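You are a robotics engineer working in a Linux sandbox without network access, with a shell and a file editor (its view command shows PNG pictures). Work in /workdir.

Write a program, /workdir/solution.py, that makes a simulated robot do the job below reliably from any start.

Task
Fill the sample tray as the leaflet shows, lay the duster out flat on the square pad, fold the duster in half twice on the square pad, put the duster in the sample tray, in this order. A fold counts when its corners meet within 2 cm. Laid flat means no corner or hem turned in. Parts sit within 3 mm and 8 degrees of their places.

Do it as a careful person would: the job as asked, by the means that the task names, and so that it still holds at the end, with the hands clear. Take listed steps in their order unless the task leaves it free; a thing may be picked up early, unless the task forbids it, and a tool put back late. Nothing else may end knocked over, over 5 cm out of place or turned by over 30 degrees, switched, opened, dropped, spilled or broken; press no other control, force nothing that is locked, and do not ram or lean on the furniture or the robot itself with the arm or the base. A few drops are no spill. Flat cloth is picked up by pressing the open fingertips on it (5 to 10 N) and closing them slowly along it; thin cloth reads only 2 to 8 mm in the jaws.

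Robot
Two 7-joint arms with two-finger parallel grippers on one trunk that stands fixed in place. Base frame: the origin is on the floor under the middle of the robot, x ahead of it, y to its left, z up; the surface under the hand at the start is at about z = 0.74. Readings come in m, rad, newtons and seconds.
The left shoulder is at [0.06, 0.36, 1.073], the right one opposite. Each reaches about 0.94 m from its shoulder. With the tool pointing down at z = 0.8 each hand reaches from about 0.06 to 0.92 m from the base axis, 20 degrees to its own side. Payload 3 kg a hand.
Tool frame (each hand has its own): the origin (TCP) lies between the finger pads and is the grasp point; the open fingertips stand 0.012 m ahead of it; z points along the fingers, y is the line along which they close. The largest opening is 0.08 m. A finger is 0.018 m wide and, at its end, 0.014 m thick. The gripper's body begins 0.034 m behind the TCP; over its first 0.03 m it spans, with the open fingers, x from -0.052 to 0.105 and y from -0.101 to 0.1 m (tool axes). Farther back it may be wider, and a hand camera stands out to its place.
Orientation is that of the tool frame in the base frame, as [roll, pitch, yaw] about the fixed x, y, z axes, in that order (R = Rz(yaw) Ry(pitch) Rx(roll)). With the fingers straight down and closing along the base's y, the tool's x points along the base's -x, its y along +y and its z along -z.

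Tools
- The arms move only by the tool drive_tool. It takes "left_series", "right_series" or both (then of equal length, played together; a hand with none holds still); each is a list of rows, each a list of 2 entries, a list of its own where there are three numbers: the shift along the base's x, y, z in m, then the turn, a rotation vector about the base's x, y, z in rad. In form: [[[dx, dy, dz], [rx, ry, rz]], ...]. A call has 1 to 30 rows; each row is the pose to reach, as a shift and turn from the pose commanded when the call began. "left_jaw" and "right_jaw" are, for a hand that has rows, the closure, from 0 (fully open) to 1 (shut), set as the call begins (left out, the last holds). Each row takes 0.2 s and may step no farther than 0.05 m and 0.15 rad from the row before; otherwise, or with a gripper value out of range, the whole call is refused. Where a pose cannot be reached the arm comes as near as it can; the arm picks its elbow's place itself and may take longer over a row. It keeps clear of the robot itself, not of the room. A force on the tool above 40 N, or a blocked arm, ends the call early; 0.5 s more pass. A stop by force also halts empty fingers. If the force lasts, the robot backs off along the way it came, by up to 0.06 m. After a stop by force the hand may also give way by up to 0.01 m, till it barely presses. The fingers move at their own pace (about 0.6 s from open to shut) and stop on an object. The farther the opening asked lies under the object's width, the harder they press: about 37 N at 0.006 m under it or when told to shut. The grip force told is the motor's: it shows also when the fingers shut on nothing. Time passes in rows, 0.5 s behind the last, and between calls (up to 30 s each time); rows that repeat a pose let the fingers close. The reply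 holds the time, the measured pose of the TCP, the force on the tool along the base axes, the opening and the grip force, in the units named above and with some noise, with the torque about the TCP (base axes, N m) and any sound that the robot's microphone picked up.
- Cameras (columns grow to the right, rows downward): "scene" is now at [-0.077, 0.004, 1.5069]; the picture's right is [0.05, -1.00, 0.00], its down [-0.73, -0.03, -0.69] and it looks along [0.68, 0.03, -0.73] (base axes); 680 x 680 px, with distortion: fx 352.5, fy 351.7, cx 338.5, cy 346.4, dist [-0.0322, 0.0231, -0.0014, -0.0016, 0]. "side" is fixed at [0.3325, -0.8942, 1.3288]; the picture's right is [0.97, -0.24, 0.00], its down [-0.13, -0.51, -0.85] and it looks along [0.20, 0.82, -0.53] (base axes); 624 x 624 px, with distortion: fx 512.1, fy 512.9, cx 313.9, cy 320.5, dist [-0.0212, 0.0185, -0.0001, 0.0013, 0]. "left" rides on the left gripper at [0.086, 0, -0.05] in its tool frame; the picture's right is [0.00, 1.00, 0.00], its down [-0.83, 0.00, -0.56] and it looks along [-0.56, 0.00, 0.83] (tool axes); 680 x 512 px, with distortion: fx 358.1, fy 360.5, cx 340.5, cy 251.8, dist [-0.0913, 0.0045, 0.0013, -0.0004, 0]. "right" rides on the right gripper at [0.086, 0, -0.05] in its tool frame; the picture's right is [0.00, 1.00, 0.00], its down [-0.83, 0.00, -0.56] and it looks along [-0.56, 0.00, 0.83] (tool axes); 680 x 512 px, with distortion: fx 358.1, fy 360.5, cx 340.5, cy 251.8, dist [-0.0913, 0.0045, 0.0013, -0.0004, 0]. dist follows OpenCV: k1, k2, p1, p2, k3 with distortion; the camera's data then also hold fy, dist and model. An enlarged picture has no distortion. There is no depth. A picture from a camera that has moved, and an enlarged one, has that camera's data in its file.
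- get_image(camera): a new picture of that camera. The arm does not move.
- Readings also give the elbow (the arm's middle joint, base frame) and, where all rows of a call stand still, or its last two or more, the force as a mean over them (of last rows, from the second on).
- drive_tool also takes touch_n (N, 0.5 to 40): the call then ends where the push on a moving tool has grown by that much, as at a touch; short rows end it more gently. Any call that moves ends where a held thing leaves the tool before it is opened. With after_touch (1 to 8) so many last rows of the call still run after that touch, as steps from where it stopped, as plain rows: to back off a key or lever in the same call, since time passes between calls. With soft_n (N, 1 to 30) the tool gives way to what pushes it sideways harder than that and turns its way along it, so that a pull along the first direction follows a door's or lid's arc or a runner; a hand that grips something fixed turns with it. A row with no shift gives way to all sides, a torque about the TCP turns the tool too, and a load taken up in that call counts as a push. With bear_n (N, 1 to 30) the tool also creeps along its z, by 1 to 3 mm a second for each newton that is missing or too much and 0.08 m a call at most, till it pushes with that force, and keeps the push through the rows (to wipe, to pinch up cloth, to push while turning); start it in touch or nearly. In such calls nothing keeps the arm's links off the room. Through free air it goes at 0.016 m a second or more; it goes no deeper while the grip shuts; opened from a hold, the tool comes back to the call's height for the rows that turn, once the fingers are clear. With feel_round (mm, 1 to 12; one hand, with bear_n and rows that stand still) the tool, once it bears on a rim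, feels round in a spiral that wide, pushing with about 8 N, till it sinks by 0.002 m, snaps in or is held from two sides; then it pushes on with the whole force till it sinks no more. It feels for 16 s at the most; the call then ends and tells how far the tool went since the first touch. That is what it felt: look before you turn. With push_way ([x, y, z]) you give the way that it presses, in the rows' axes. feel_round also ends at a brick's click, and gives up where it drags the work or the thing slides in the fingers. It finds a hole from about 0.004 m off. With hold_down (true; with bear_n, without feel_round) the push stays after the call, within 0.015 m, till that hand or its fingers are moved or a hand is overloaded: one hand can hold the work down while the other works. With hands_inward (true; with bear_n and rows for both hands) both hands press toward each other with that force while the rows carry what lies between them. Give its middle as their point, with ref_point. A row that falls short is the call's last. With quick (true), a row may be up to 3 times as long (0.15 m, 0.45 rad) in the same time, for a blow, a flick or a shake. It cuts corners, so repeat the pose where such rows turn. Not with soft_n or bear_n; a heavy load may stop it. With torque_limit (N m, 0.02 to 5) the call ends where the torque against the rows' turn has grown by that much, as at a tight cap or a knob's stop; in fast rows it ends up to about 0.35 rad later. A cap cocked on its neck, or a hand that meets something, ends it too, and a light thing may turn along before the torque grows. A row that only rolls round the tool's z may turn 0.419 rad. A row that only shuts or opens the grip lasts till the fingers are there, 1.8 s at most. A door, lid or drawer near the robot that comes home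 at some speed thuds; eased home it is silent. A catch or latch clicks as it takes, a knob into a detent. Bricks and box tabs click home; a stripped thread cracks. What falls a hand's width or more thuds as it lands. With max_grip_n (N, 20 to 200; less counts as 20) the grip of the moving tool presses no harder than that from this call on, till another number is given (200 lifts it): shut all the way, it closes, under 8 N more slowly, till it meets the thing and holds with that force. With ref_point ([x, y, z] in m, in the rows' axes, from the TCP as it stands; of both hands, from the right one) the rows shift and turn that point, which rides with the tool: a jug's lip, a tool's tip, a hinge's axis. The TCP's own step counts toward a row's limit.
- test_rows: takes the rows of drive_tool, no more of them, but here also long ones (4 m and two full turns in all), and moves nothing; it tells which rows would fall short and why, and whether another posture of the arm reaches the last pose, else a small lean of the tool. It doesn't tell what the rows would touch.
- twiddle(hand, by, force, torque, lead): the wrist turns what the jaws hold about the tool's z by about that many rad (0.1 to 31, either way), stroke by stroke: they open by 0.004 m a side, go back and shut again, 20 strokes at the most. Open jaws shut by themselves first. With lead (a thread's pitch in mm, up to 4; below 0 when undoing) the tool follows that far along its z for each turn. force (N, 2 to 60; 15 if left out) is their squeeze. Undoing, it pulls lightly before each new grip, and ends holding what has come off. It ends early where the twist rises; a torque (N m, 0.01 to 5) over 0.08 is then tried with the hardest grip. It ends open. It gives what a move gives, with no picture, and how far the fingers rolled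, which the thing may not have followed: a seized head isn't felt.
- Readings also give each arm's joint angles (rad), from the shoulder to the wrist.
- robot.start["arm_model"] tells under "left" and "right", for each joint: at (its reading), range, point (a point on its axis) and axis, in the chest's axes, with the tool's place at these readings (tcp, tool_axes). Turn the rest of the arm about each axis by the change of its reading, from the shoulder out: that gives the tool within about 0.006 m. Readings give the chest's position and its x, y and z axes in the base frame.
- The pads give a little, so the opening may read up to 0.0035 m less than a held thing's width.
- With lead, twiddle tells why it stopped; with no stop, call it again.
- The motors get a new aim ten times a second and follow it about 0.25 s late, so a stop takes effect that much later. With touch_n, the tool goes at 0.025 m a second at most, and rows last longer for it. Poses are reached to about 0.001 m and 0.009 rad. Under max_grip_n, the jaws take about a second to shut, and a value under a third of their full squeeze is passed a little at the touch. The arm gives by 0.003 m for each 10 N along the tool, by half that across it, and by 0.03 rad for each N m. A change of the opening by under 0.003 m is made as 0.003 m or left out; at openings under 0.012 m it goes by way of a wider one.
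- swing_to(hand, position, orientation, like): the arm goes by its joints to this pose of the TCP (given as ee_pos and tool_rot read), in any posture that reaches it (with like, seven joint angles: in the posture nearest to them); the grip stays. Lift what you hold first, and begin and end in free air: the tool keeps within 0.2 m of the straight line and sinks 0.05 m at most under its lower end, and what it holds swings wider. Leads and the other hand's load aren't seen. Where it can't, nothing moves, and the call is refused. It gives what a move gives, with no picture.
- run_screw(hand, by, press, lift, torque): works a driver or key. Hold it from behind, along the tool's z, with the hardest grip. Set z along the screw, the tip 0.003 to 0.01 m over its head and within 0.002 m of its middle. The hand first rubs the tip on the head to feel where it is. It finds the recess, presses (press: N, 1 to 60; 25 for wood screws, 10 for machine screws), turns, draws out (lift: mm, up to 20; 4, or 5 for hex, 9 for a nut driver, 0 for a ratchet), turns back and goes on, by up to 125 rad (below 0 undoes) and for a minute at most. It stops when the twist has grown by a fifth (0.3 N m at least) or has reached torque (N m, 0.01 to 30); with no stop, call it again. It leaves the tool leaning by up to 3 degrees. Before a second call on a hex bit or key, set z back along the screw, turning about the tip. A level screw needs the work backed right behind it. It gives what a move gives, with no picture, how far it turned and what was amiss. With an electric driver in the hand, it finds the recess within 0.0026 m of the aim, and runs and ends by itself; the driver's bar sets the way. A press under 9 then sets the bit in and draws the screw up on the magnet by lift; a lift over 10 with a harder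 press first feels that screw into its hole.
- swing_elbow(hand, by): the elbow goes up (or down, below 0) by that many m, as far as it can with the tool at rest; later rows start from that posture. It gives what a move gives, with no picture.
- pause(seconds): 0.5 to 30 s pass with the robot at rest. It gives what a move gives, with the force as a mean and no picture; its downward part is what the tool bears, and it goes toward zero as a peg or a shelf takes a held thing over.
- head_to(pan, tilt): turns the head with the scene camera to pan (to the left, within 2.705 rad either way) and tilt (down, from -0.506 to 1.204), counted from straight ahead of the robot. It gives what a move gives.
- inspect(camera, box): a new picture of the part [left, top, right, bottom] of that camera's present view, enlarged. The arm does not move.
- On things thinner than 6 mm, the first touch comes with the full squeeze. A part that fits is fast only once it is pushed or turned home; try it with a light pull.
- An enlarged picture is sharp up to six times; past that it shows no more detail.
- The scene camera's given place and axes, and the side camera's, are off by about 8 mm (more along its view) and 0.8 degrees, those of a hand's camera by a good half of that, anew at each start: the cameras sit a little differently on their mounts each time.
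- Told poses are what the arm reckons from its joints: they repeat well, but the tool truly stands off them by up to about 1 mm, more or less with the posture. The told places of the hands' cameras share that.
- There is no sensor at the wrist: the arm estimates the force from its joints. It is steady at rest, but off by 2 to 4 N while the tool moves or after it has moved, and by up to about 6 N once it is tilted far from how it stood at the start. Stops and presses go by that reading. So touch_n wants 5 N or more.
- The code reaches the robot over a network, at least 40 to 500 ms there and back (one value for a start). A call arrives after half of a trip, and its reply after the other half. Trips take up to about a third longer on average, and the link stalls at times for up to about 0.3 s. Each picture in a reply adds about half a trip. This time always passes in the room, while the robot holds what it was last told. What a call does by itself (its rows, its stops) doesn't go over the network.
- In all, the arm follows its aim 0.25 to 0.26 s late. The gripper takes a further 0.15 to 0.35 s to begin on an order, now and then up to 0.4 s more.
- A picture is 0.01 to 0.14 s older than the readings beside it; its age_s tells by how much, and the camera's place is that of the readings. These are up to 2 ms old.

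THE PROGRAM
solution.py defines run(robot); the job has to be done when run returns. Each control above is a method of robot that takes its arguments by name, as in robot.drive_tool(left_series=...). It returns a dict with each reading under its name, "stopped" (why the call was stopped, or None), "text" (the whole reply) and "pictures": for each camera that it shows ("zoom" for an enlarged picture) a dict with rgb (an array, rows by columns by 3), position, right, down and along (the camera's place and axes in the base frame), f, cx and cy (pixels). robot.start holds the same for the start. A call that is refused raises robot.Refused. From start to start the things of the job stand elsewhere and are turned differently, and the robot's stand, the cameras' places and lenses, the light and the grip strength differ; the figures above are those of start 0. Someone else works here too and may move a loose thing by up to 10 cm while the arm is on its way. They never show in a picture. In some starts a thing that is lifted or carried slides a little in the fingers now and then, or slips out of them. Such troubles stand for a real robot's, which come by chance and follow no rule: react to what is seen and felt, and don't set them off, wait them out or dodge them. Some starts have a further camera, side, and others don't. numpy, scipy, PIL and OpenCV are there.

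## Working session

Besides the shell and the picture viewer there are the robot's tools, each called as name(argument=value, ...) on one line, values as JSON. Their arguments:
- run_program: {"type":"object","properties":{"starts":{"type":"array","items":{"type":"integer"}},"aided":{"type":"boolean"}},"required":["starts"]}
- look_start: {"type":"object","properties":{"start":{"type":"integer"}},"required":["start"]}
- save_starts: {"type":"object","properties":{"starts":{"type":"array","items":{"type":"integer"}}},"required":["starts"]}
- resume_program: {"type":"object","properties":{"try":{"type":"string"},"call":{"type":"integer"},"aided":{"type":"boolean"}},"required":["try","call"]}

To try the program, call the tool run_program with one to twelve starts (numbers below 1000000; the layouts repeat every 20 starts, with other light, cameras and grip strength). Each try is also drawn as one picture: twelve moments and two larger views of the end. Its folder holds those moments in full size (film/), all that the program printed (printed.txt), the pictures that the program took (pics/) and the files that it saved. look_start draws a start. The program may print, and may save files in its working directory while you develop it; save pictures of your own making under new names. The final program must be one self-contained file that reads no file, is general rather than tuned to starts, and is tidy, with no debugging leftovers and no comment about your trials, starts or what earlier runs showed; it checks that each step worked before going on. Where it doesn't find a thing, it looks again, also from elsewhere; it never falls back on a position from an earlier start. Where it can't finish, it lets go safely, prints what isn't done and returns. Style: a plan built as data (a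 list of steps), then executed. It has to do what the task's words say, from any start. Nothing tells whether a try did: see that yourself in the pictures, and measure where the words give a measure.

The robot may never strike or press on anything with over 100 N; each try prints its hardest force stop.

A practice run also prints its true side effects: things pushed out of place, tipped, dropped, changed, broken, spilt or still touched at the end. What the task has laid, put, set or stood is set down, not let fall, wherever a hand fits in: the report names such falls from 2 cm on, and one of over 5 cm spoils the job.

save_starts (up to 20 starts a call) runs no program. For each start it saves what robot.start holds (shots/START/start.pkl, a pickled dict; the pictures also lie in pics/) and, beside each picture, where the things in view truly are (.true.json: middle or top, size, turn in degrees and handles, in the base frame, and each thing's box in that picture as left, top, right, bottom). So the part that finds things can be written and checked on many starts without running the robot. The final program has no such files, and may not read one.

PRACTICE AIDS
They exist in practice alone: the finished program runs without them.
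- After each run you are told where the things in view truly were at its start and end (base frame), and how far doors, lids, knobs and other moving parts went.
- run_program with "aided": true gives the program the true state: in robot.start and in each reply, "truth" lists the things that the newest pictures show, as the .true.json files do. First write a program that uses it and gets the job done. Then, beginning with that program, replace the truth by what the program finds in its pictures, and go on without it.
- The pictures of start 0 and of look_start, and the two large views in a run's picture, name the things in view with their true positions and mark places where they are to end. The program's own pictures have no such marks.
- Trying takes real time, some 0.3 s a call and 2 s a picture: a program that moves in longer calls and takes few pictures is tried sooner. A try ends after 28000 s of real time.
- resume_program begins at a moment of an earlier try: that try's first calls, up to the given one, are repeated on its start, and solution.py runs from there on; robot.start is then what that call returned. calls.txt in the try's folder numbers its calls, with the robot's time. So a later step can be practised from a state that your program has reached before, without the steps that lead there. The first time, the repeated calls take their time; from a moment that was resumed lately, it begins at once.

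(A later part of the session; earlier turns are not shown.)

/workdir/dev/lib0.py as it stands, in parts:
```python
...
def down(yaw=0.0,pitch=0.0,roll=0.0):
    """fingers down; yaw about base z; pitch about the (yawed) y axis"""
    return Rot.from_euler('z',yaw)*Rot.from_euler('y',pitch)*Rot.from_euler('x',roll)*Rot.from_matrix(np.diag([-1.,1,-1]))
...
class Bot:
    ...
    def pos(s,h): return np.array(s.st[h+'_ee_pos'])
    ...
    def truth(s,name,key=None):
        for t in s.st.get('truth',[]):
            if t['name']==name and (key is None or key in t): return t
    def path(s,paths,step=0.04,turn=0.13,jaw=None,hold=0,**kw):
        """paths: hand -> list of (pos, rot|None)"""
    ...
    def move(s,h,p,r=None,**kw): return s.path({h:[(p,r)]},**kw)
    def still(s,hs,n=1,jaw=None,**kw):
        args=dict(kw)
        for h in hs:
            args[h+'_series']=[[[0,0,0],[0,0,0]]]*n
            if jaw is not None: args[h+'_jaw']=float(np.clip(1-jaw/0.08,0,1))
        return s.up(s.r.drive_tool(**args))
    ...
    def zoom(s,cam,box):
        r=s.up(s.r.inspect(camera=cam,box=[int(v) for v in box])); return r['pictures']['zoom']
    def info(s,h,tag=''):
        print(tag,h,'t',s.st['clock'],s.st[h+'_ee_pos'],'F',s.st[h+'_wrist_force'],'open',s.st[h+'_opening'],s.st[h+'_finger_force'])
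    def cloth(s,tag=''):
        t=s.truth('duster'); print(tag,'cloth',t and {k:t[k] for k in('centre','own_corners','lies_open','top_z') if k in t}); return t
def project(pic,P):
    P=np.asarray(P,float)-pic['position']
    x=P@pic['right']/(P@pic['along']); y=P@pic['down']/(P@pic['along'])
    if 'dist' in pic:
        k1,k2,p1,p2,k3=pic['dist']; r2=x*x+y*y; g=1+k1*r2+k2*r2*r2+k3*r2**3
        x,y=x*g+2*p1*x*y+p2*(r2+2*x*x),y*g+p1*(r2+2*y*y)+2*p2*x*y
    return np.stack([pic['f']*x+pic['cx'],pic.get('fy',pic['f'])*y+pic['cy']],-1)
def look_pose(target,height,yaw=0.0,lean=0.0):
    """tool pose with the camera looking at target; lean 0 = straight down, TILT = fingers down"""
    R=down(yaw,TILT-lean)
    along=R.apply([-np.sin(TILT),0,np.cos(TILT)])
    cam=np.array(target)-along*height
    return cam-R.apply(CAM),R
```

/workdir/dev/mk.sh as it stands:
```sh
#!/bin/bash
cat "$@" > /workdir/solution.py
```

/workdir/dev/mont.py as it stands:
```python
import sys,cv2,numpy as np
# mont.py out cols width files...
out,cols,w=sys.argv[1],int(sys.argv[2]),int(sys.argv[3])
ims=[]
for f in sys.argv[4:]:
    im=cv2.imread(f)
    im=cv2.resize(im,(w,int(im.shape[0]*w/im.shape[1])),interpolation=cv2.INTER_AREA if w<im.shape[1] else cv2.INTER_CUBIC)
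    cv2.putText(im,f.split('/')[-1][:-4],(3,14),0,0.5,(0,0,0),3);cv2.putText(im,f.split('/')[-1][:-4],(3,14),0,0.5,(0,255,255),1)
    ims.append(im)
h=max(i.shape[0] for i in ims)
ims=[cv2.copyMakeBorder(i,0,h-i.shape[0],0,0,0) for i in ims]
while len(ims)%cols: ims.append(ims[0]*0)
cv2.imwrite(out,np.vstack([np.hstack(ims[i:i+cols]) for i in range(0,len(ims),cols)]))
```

View /workdir/view/a.png

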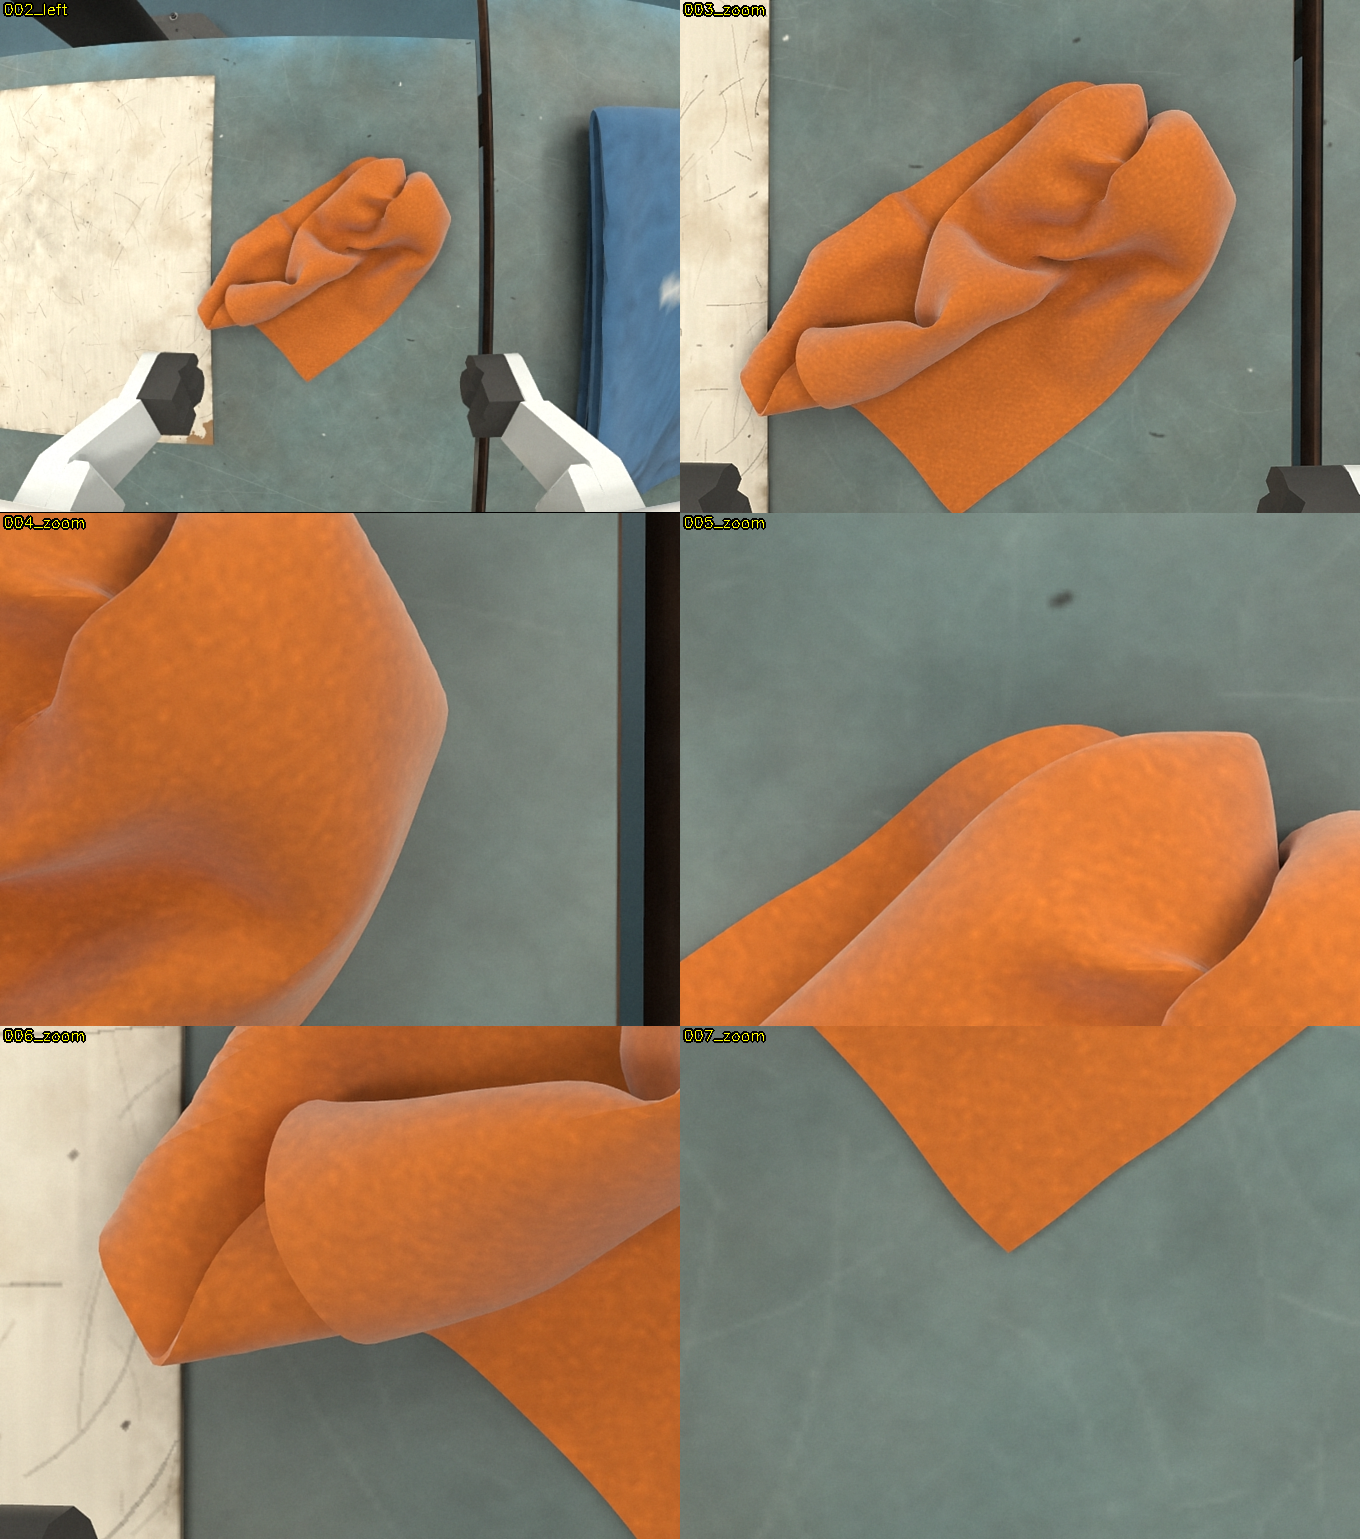

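View /workdir/view/b.png

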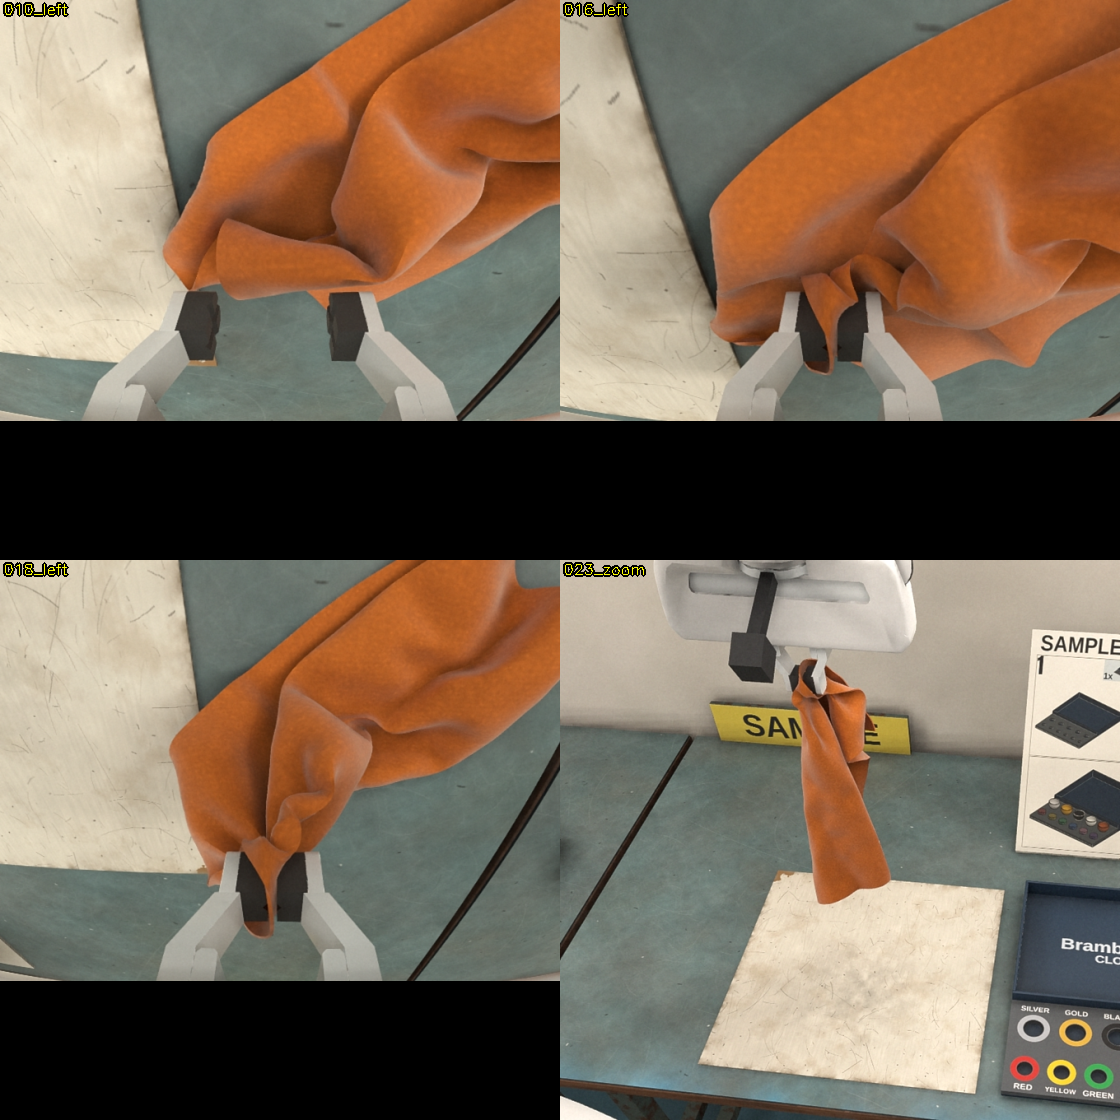

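```bash
cd /workdir; cat > dev/lib1.py <<'E'
def pinch(b,targets,opening=0.035,n=7):
    """targets: hand -> (xy, rot)"""
    hs=list(targets)
    b.path({h:[([*targets[h][0][:2],max(0.80,b.pos(h)[2])],targets[h][1]),([*targets[h][0][:2],0.79],None),([*targets[h][0][:2],0.759],None)] for h in hs},jaw=opening)
    b.still(hs,4,bear_n=n)
    for h in hs: b.info(h,'press')
    b.still(hs,2,jaw=0,bear_n=n)
    for h in hs: b.info(h,'pinch')
def sview(b,P,r=90):
    pic=b.scene; u=project(pic,P); u=np.clip(u,r,680-r)
    return b.zoom('scene',[u[0]-r,u[1]-r,u[0]+r,u[1]+r])
def unit(v): v=np.array(v,float); return v/np.linalg.norm(v)
def wrap(a,c=0,p=np.pi): return (a-c+p/2)%p-p/2+c
E
cat > dev/e2.py <<'E'
def run(robot):
    b=Bot(robot); b.scene=robot.start['pictures']['scene']
    T0=time.time()
    t=b.cloth(); c=np.array(t['centre']); pad=np.array(b.truth('square pad')['top']); px,py=pad[:2]
    q=np.array(t['own_corners'][3]); d=unit((c-q)[:2])
    g=q[:2]+0.022*d
    yaw=wrap(np.arctan2(d[1],d[0]),np.pi/4)
    pinch(b,{'left':(g,down(yaw))})
    b.path({'left':[([*g,0.80],None),([*g,1.17],None)]},jaw=0); b.info('left'); b.cloth('up')
    b.path({'left':[([px,py-0.10,1.17],down(np.pi/2))]},step=0.03,hold=5); b.cloth('hang')
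    sview(b,[px,py-0.10,0.97],110)
    b.path({'left':[([px,py-0.10,1.125],None),([px,py+0.03,0.98],None),([px,py+0.18,0.83],None),([px,py+0.27,0.77],None)]},step=0.025); t=b.cloth('kite')
    sview(b,[px,py+0.05,0.75])
    C=np.array(t['own_corners'][1]); A=b.pos('left')
    d=unit((A-C)[:2]); g=C[:2]+0.03*d+0.02*np.array([-d[1],d[0]])
    p,R=look_pose([C[0],C[1]+0.1,0.74],0.28,yaw=np.pi/2,lean=0.3)
    b.move('right',p,R); b.pic('right')
    pinch(b,{'right':(g,down(np.pi/2))})
    b.pic('right')
    b.path({'left':[([px,py+0.25,0.85],None),([px-0.16,py+0.235,1.0],None)],'right':[([g[0],g[1],0.85],None),([px-0.16,py-0.10,1.0],None)]},step=0.03,hold=5)
    b.info('left');b.info('right'); b.cloth('diag')
    sview(b,[px-0.16,py+0.07,0.9],110)
    b.path({'left':[([px-0.16,py+0.235,0.94],None),([px+0.06,py+0.235,0.765],None)],'right':[([px-0.16,py-0.10,0.94],None),([px+0.06,py-0.10,0.765],None)]},step=0.025)
    b.cloth('tri')
    b.still(['right','left'],3,jaw=0.04)
    b.path({h:[(b.pos(h)+[0,0,0.2],None)] for h in('left','right')})
    b.cloth('released')
    sview(b,[px,py+0.05,0.75])
    print('real',time.time()-T0)
E
dev/mk.sh dev/lib0.py dev/lib1.py dev/e2.py
```

```text
(no output)
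```

run_program(starts=[1,2,5,10], aided=true)

```text
start 1: the program ran to its end; ended at 48 s after 20 calls; force stops 0; side effects: none; picture: runs/004_start1/film.png
truly, at the start (base frame, m): gold sample reflector middle [0.341, -0.322, 0.754], turned -174.0 degrees; white sample reflector middle [0.451, -0.336, 0.754], turned 88.0 degrees; silver sample reflector middle [0.64, -0.442, 0.754], turned 44.0 degrees; brown sample reflector middle [0.504, -0.482, 0.754], turned 103.0 degrees; black sample reflector middle [0.69, -0.352, 0.754], turned 105.0 degrees; blue sample lens middle [0.579, -0.445, 0.751], turned -49.0 degrees; pink sample lens middle [0.525, -0.355, 0.751], turned 136.0 degrees; red sample lens middle [0.4, -0.471, 0.751], turned 146.0 degrees; purple sample lens middle [0.599, -0.296, 0.751], turned -114.0 degrees; yellow sample lens middle [0.534, -0.3, 0.751], turned -91.0 degrees; green sample lens middle [0.709, -0.179, 0.751], turned -37.0 degrees; duster middle [0.49, 0.509, 0.754], its own corners [[0.47, 0.59, 0.741], [0.414, 0.528, 0.741], [0.545, 0.42, 0.743], [0.608, 0.482, 0.741]], 36% lying open; square pad top [0.5, 0.225, 0.742], turned -90.0 degrees; sample tray top [0.567, -0.11, 0.745], turned -90.0 degrees; sample tray middle [0.5, -0.11, 0.754], turned -90.0 degrees; sample tray leaflet middle [0.85, -0.162, 0.873], turned -90.0 degrees
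truly, at the end (base frame, m): gold sample reflector middle [0.341, -0.322, 0.754], turned -174.0 degrees; white sample reflector middle [0.451, -0.336, 0.754], turned 88.0 degrees; silver sample reflector middle [0.64, -0.442, 0.754], turned 44.0 degrees; brown sample reflector middle [0.504, -0.482, 0.754], turned 103.0 degrees; black sample reflector middle [0.69, -0.352, 0.754], turned 105.0 degrees; blue sample lens middle [0.579, -0.445, 0.751], turned -49.0 degrees; pink sample lens middle [0.525, -0.355, 0.751], turned 136.0 degrees; red sample lens middle [0.4, -0.471, 0.751], turned 146.0 degrees; purple sample lens middle [0.599, -0.296, 0.751], turned -114.0 degrees; yellow sample lens middle [0.534, -0.3, 0.751], turned -91.0 degrees; green sample lens middle [0.709, -0.179, 0.751], turned -37.0 degrees; duster middle [0.53, 0.246, 0.747], its own corners [[0.454, 0.221, 0.753], [0.515, 0.068, 0.743], [0.402, 0.302, 0.754], [0.593, 0.418, 0.743]], 56% lying open; square pad top [0.5, 0.225, 0.742], turned -90.0 degrees; sample tray top [0.567, -0.11, 0.745], turned -90.0 degrees; sample tray middle [0.5, -0.11, 0.754], turned -90.0 degrees; sample tray leaflet middle [0.85, -0.162, 0.873], turned -90.0 degrees
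 cloth {'centre': [0.49, 0.509, 0.754], 'own_corners': [[0.47, 0.59, 0.741], [0.414, 0.528, 0.741], [0.545, 0.42, 0.743], [0.608, 0.482, 0.741]], 'lies_open': 0.36, 'top_z': 0.793}
press left t 5.0 [0.5868, 0.4865, 0.7536] F [-2.8, -1.1, 7.2] open 0.0345 0.1
pinch left t 8.0 [0.5875, 0.4863, 0.7538] F [-2.0, 0.9, 7.2] open 0.002 40.9
 left t 11.3 [0.5848, 0.4869, 1.167] F [1.3, 0.9, 0.0] open 0.002 40.9
up cloth {'centre': [0.58, 0.49, 0.977], 'own_corners': [[0.632, 0.479, 0.918], [0.522, 0.475, 0.81], [0.593, 0.53, 0.921], [0.604, 0.484, 1.168]], 'lies_open': 0.15, 'top_z': 1.168}
hang cloth {'centre': [0.498, 0.113, 0.979], 'own_corners': [[0.504, 0.158, 0.918], [0.53, 0.058, 0.814], [0.452, 0.107, 0.924], [0.494, 0.142, 1.169]], 'lies_open': 0.15, 'top_z': 1.169}
kite cloth {'centre': [0.497, 0.346, 0.753], 'own_corners': [[0.488, 0.326, 0.743], [0.57, 0.21, 0.746], [0.435, 0.331, 0.762], [0.493, 0.512, 0.77]], 'lies_open': 0.34, 'top_z': 0.777}
press right t 31.4 [0.5436, 0.2348, 0.7569] F [-0.8, -2.0, 7.1] open 0.0357 0.9
pinch right t 33.1 [0.5437, 0.2355, 0.7569] F [-1.1, 0.8, 5.5] open 0.0023 40.9
 left t 38.2 [0.3397, 0.4574, 0.9998] F [-1.1, -9.3, -0.2] open 0.0017 41.0
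 right t 38.2 [0.3391, 0.1257, 0.9967] F [0.7, 11.2, -1.1] open 0.0023 40.6
diag cloth {'centre': [0.34, 0.267, 0.953], 'own_corners': [[0.328, 0.245, 0.893], [0.353, 0.085, 0.933], [0.322, 0.287, 0.835], [0.333, 0.474, 0.999]], 'lies_open': 0.12, 'top_z': 1.005}
tri cloth {'centre': [0.529, 0.269, 0.749], 'own_corners': [[0.474, 0.247, 0.76], [0.502, 0.083, 0.743], [0.406, 0.303, 0.754], [0.553, 0.475, 0.766]], 'lies_open': 0.48, 'top_z': 0.775}
released cloth {'centre': [0.53, 0.246, 0.747], 'own_corners': [[0.454, 0.221, 0.753], [0.515, 0.068, 0.743], [0.402, 0.302, 0.754], [0.593, 0.418, 0.743]], 'lies_open': 0.56, 'top_z': 0.766}
real 137.69437670707703

start 2: the program ran to its end; ended at 49 s after 20 calls; force stops 0; side effects: none; picture: runs/004_start2/film.png
truly, at the start (base frame, m): gold sample reflector middle [0.539, -0.476, 0.754], turned -6.0 degrees; white sample reflector middle [0.646, -0.527, 0.754], turned 93.0 degrees; silver sample reflector middle [0.682, -0.46, 0.754], turned 156.0 degrees; brown sample reflector middle [0.566, -0.406, 0.754], turned 7.0 degrees; black sample reflector middle [0.762, -0.51, 0.754], turned 175.0 degrees; blue sample lens middle [0.435, -0.469, 0.751], turned 5.0 degrees; pink sample lens middle [0.504, -0.555, 0.751], turned -31.0 degrees; red sample lens middle [0.651, -0.597, 0.751], turned 165.0 degrees; purple sample lens middle [0.754, -0.396, 0.751], turned -12.0 degrees; yellow sample lens middle [0.442, -0.559, 0.751], turned 164.0 degrees; green sample lens middle [0.702, -0.572, 0.751], turned 26.0 degrees; duster middle [0.624, 0.401, 0.755], its own corners [[0.551, 0.478, 0.741], [0.566, 0.385, 0.741], [0.704, 0.328, 0.742], [0.696, 0.498, 0.741]], 36% lying open; square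 pad top [0.55, 0.125, 0.742], turned -90.0 degrees; sample tray top [0.617, -0.21, 0.745], turned -90.0 degrees; sample tray middle [0.55, -0.21, 0.754], turned -90.0 degrees; sample tray leaflet middle [0.87, -0.14, 0.873], turned -81.0 degrees
truly, at the end (base frame, m): gold sample reflector middle [0.539, -0.476, 0.754], turned -6.0 degrees; white sample reflector middle [0.646, -0.527, 0.754], turned 93.0 degrees; silver sample reflector middle [0.682, -0.46, 0.754], turned 156.0 degrees; brown sample reflector middle [0.566, -0.406, 0.754], turned 7.0 degrees; black sample reflector middle [0.762, -0.51, 0.754], turned 175.0 degrees; blue sample lens middle [0.435, -0.469, 0.751], turned 5.0 degrees; pink sample lens middle [0.504, -0.555, 0.751], turned -31.0 degrees; red sample lens middle [0.651, -0.597, 0.751], turned 165.0 degrees; purple sample lens middle [0.754, -0.396, 0.751], turned -12.0 degrees; yellow sample lens middle [0.442, -0.559, 0.751], turned 164.0 degrees; green sample lens middle [0.702, -0.572, 0.751], turned 26.0 degrees; duster middle [0.567, 0.18, 0.746], its own corners [[0.455, 0.176, 0.746], [0.616, 0.007, 0.743], [0.442, 0.196, 0.754], [0.635, 0.36, 0.749]], 49% lying open; square pad top [0.55, 0.125, 0.742], turned -90.0 degrees; sample tray top [0.617, -0.21, 0.745], turned -90.0 degrees; sample tray middle [0.55, -0.21, 0.754], turned -90.0 degrees; sample tray leaflet middle [0.87, -0.14, 0.873], turned -81.0 degrees
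 cloth {'centre': [0.624, 0.401, 0.755], 'own_corners': [[0.551, 0.478, 0.741], [0.566, 0.385, 0.741], [0.704, 0.328, 0.742], [0.696, 0.498, 0.741]], 'lies_open': 0.36, 'top_z': 0.8}
press left t 6.2 [0.684, 0.4803, 0.7536] F [-1.5, -0.6, 8.5] open 0.0344 0.0
pinch left t 8.4 [0.684, 0.4807, 0.7536] F [-0.9, 2.3, 7.5] open 0.0019 33.3
 left t 11.4 [0.6816, 0.4798, 1.1667] F [0.5, 0.5, 0.5] open 0.0019 32.1
up cloth {'centre': [0.677, 0.482, 0.977], 'own_corners': [[0.726, 0.483, 0.917], [0.646, 0.453, 0.807], [0.658, 0.512, 0.922], [0.691, 0.5, 1.163]], 'lies_open': 0.13, 'top_z': 1.163}
hang cloth {'centre': [0.551, 0.023, 0.98], 'own_corners': [[0.577, 0.061, 0.919], [0.571, -0.025, 0.811], [0.515, 0.027, 0.925], [0.544, 0.047, 1.164]], 'lies_open': 0.14, 'top_z': 1.164}
kite cloth {'centre': [0.542, 0.236, 0.751], 'own_corners': [[0.581, 0.184, 0.745], [0.516, 0.062, 0.744], [0.522, 0.217, 0.746], [0.544, 0.416, 0.764]], 'lies_open': 0.52, 'top_z': 0.771}
press right t 30.4 [0.5004, 0.0953, 0.756] F [-3.7, -2.8, 8.1] open 0.0347 0.0
pinch right t 36.2 [0.5006, 0.0954, 0.7561] F [-1.3, -1.3, 5.6] open 0.0026 3.5
 left t 40.5 [0.3902, 0.3603, 0.9998] F [-1.8, -0.5, 1.2] open 0.0019 33.0
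 right t 40.5 [0.3891, 0.0239, 0.9965] F [-0.7, 0.3, 0.8] open 0.0018 33.2
diag cloth {'centre': [0.391, 0.189, 0.939], 'own_corners': [[0.395, 0.183, 0.831], [0.401, 0.003, 0.99], [0.383, 0.199, 0.818], [0.385, 0.383, 0.994]], 'lies_open': 0.18, 'top_z': 0.994}
tri cloth {'centre': [0.566, 0.189, 0.747], 'own_corners': [[0.455, 0.181, 0.746], [0.615, 0.012, 0.748], [0.441, 0.2, 0.754], [0.604, 0.381, 0.759]], 'lies_open': 0.49, 'top_z': 0.763}
released cloth {'centre': [0.567, 0.18, 0.746], 'own_corners': [[0.455, 0.176, 0.746], [0.616, 0.007, 0.743], [0.442, 0.196, 0.754], [0.635, 0.36, 0.749]], 'lies_open': 0.49, 'top_z': 0.761}
real 136.79027843475342

start 5: the program ran to its end; ended at 44 s after 20 calls; force stops 0; side effects: none; picture: runs/004_start5/film.png
truly, at the start (base frame, m): gold sample reflector middle [0.662, -0.368, 0.754], turned -24.0 degrees; white sample reflector middle [0.564, -0.459, 0.754], turned 171.0 degrees; silver sample reflector middle [0.474, -0.375, 0.754], turned 46.0 degrees; brown sample reflector middle [0.493, -0.476, 0.754], turned -20.0 degrees; black sample reflector middle [0.553, -0.37, 0.754], turned -75.0 degrees; blue sample lens middle [0.528, -0.556, 0.751], turned 13.0 degrees; pink sample lens middle [0.312, -0.359, 0.751], turned 172.0 degrees; red sample lens middle [0.409, -0.381, 0.751], turned -80.0 degrees; purple sample lens middle [0.414, -0.431, 0.751], turned 4.0 degrees; yellow sample lens middle [0.585, -0.535, 0.751], turned -35.0 degrees; green sample lens middle [0.732, -0.387, 0.751], turned -2.0 degrees; duster middle [0.439, 0.455, 0.754], its own corners [[0.385, 0.526, 0.741], [0.363, 0.448, 0.741], [0.515, 0.386, 0.741], [0.49, 0.529, 0.741]], 39% lying open; square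 pad top [0.45, 0.175, 0.742], turned -90.0 degrees; sample tray top [0.517, -0.16, 0.745], turned -90.0 degrees; sample tray middle [0.45, -0.16, 0.754], turned -90.0 degrees; sample tray leaflet middle [0.78, -0.094, 0.873], turned -102.0 degrees
truly, at the end (base frame, m): gold sample reflector middle [0.662, -0.368, 0.754], turned -24.0 degrees; white sample reflector middle [0.564, -0.459, 0.754], turned 171.0 degrees; silver sample reflector middle [0.474, -0.375, 0.754], turned 46.0 degrees; brown sample reflector middle [0.493, -0.476, 0.754], turned -20.0 degrees; black sample reflector middle [0.553, -0.37, 0.754], turned -75.0 degrees; blue sample lens middle [0.528, -0.556, 0.751], turned 13.0 degrees; pink sample lens middle [0.312, -0.359, 0.751], turned 172.0 degrees; red sample lens middle [0.409, -0.381, 0.751], turned -80.0 degrees; purple sample lens middle [0.414, -0.431, 0.751], turned 4.0 degrees; yellow sample lens middle [0.585, -0.535, 0.751], turned -35.0 degrees; green sample lens middle [0.732, -0.387, 0.751], turned -2.0 degrees; duster middle [0.292, 0.369, 0.75], its own corners [[0.325, 0.461, 0.741], [0.265, 0.222, 0.741], [0.288, 0.31, 0.743], [0.337, 0.494, 0.741]], 42% lying open; square pad top [0.45, 0.175, 0.742], turned -90.0 degrees; sample tray top [0.517, -0.16, 0.745], turned -90.0 degrees
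 cloth {'centre': [0.439, 0.455, 0.754], 'own_corners': [[0.385, 0.526, 0.741], [0.363, 0.448, 0.741], [0.515, 0.386, 0.741], [0.49, 0.529, 0.741]], 'lies_open': 0.39, 'top_z': 0.783}
press left t 5.0 [0.4775, 0.5106, 0.7554] F [-0.1, 1.0, 2.3] open 0.0347 0.1
pinch left t 10.8 [0.478, 0.511, 0.7553] F [-0.2, 1.6, 7.0] open 0.0069 5.9
 left t 13.8 [0.4764, 0.5107, 1.1684] F [-0.3, 1.8, 0.4] open 0.004 40.4
up cloth {'centre': [0.461, 0.491, 1.045], 'own_corners': [[0.483, 0.582, 0.995], [0.389, 0.493, 0.905], [0.475, 0.454, 0.961], [0.503, 0.532, 1.147]], 'lies_open': 0.13, 'top_z': 1.169}
hang cloth {'centre': [0.452, 0.052, 1.042], 'own_corners': [[0.401, 0.112, 0.991], [0.398, 0.038, 0.889], [0.483, 0.05, 0.958], [0.456, 0.108, 1.153]], 'lies_open': 0.15, 'top_z': 1.17}
kite cloth {'centre': [0.441, 0.333, 0.756], 'own_corners': [[0.426, 0.366, 0.741], [0.38, 0.205, 0.743], [0.485, 0.233, 0.743], [0.46, 0.478, 0.755]], 'lies_open': 0.32, 'top_z': 0.79}
press right t 31.8 [0.3695, 0.2397, 0.7564] F [0.1, -0.5, 6.4] open 0.035 0.0
pinch right t 33.4 [0.3706, 0.2398, 0.7562] F [0.1, -1.0, 6.3] open 0.0023 40.4
 left t 37.8 [0.2903, 0.4025, 0.9994] F [0.6, -27.1, 1.7] open 0.004 40.5
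 right t 37.8 [0.2876, 0.0823, 0.9995] F [-0.3, 29.4, -1.1] open 0.0023 40.2
diag cloth {'centre': [0.292, 0.248, 0.972], 'own_corners': [[0.267, 0.283, 0.88], [0.297, 0.071, 0.946], [0.323, 0.181, 0.917], [0.305, 0.432, 0.983]], 'lies_open': 0.21, 'top_z': 1.001}
tri cloth {'centre': [0.293, 0.248, 0.942], 'own_corners': [[0.273, 0.285, 0.853], [0.299, 0.07, 0.908], [0.322, 0.183, 0.886], [0.305, 0.433, 0.957]], 'lies_open': 0.2, 'top_z': 0.975}
released cloth {'centre': [0.292, 0.369, 0.75], 'own_corners': [[0.325, 0.461, 0.741], [0.265, 0.222, 0.741], [0.288, 0.31, 0.743], [0.337, 0.494, 0.741]], 'lies_open': 0.42, 'top_z': 0.782}
real 143.79086995124817

start 10: the program ran to its end; ended at 40 s after 20 calls; force stops 0; side effects: none; picture: runs/004_start10/film.png
truly, at the start (base frame, m): gold sample reflector middle [0.471, -0.571, 0.754], turned 68.0 degrees; white sample reflector middle [0.452, -0.386, 0.754], turned -6.0 degrees; silver sample reflector middle [0.486, -0.483, 0.754], turned -15.0 degrees; brown sample reflector middle [0.573, -0.569, 0.754], turned -80.0 degrees; black sample reflector middle [0.526, -0.41, 0.754], turned 75.0 degrees; blue sample lens middle [0.393, -0.5, 0.751], turned -168.0 degrees; pink sample lens middle [0.712, -0.486, 0.751], turned -154.0 degrees; red sample lens middle [0.284, -0.575, 0.751], turned 152.0 degrees; purple sample lens middle [0.621, -0.484, 0.751], turned -177.0 degrees; yellow sample lens middle [0.309, -0.458, 0.751], turned -21.0 degrees; green sample lens middle [0.378, -0.438, 0.751], turned 17.0 degrees; duster middle [0.503, 0.403, 0.757], its own corners [[0.461, 0.494, 0.741], [0.445, 0.395, 0.741], [0.584, 0.317, 0.741], [0.595, 0.478, 0.741]], 35% lying open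; square pad top [0.45, 0.125, 0.742], turned -90.0 degrees; sample tray top [0.517, -0.21, 0.745], turned -90.0 degrees; sample tray middle [0.45, -0.21, 0.754], turned -90.0 degrees; sample tray leaflet middle [0.782, -0.198, 0.873], turned -101.0 degrees
truly, at the end (base frame, m): gold sample reflector middle [0.471, -0.571, 0.754], turned 68.0 degrees; white sample reflector middle [0.452, -0.386, 0.754], turned -6.0 degrees; silver sample reflector middle [0.486, -0.483, 0.754], turned -15.0 degrees; brown sample reflector middle [0.573, -0.569, 0.754], turned -80.0 degrees; black sample reflector middle [0.526, -0.41, 0.754], turned 75.0 degrees; blue sample lens middle [0.393, -0.5, 0.751], turned -168.0 degrees; pink sample lens middle [0.712, -0.486, 0.751], turned -154.0 degrees; red sample lens middle [0.284, -0.575, 0.751], turned 152.0 degrees; purple sample lens middle [0.621, -0.484, 0.751], turned -177.0 degrees; yellow sample lens middle [0.309, -0.458, 0.751], turned -21.0 degrees; green sample lens middle [0.378, -0.438, 0.751], turned 17.0 degrees; duster middle [0.289, 0.266, 0.756], its own corners [[0.285, 0.247, 0.745], [0.323, 0.09, 0.743], [0.244, 0.28, 0.743], [0.315, 0.437, 0.741]], 30% lying open; square pad top [0.45, 0.125, 0.742], turned -90.0 degrees; sample tray top [0.517, -0.21, 0.745], turned -90.0 degrees
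 cloth {'centre': [0.503, 0.403, 0.757], 'own_corners': [[0.461, 0.494, 0.741], [0.445, 0.395, 0.741], [0.584, 0.317, 0.741], [0.595, 0.478, 0.741]], 'lies_open': 0.35, 'top_z': 0.803}
press left t 5.6 [0.5781, 0.4639, 0.7533] F [-2.4, -1.5, 5.3] open 0.0346 0.1
pinch left t 8.1 [0.5786, 0.4643, 0.7533] F [-1.3, -0.9, 7.3] open 0.002 42.9
 left t 11.1 [0.5766, 0.464, 1.1669] F [-1.2, -0.6, -0.2] open 0.002 43.0
up cloth {'centre': [0.577, 0.469, 0.978], 'own_corners': [[0.599, 0.511, 0.917], [0.589, 0.425, 0.807], [0.531, 0.497, 0.927], [0.589, 0.481, 1.164]], 'lies_open': 0.15, 'top_z': 1.164}
hang cloth {'centre': [0.451, 0.019, 0.98], 'own_corners': [[0.469, 0.051, 0.919], [0.479, -0.03, 0.813], [0.403, 0.017, 0.927], [0.444, 0.044, 1.164]], 'lies_open': 0.14, 'top_z': 1.166}
kite cloth {'centre': [0.458, 0.244, 0.754], 'own_corners': [[0.487, 0.209, 0.748], [0.433, 0.07, 0.745], [0.435, 0.265, 0.743], [0.444, 0.415, 0.765]], 'lies_open': 0.48, 'top_z': 0.78}
press right t 29.7 [0.4146, 0.1013, 0.7553] F [-3.8, -2.9, 8.2] open 0.0348 0.0
pinch right t 31.3 [0.4156, 0.1012, 0.7558] F [0.4, -2.3, 7.0] open 0.0018 42.9
 left t 35.6 [0.29, 0.3594, 1.0001] F [0.4, -1.5, -0.3] open 0.0018 43.1
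 right t 35.6 [0.2887, 0.0248, 0.9954] F [0.7, -0.5, 0.3] open 0.0018 42.7
diag cloth {'centre': [0.285, 0.191, 0.941], 'own_corners': [[0.281, 0.175, 0.845], [0.298, 0.004, 0.961], [0.278, 0.208, 0.81], [0.284, 0.379, 0.995]], 'lies_open': 0.2, 'top_z': 0.996}
tri cloth {'centre': [0.284, 0.192, 0.906], 'own_corners': [[0.281, 0.177, 0.811], [0.298, 0.003, 0.924], [0.266, 0.209, 0.777], [0.285, 0.38, 0.961]], 'lies_open': 0.2, 'top_z': 0.963}
released cloth {'centre': [0.289, 0.266, 0.756], 'own_corners': [[0.285, 0.247, 0.745], [0.323, 0.09, 0.743], [0.244, 0.28, 0.743], [0.315, 0.437, 0.741]], 'lies_open': 0.3, 'top_z': 0.785}
real 134.40970706939697
```

```bash
cd /workdir; ls -d runs/*
```

```text
runs/002_start0
runs/003_start1
runs/004_start1
runs/004_start10
runs/004_start2
runs/004_start5
```

```bash
cd /workdir/runs; cat 004_start10/calls.txt | tr '\n' ';'; ls 004_start1/pics/*.png | tr '\n' ' '; python3 ../dev/mont.py ../view/a.png 6 330 $(for s in 1 2 5 10; do ls 004_start$s/pics/*.png | grep -v /000_; done)
```

```text
1 4.2 s drive_tool;2 5.6 s drive_tool;3 8.1 s drive_tool;4 11.1 s drive_tool;5 16.4 s drive_tool;6 16.5 s inspect;7 22.0 s drive_tool;8 22.2 s inspect;9 25.6 s drive_tool;10 25.8 s get_image;11 28.2 s drive_tool;12 29.7 s drive_tool;13 31.3 s drive_tool;14 31.5 s get_image;15 35.6 s drive_tool;16 35.7 s inspect;17 36.9 s drive_tool;18 38.5 s drive_tool;19 40.1 s drive_tool;20 40.3 s inspect;004_start1/pics/000_left.png 004_start1/pics/000_right.png 004_start1/pics/000_scene.png 004_start1/pics/000_side.png 004_start1/pics/008_zoom.png 004_start1/pics/011_zoom.png 004_start1/pics/013_right.png 004_start1/pics/018_right.png 004_start1/pics/021_zoom.png 004_start1/pics/026_zoom.png 
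```

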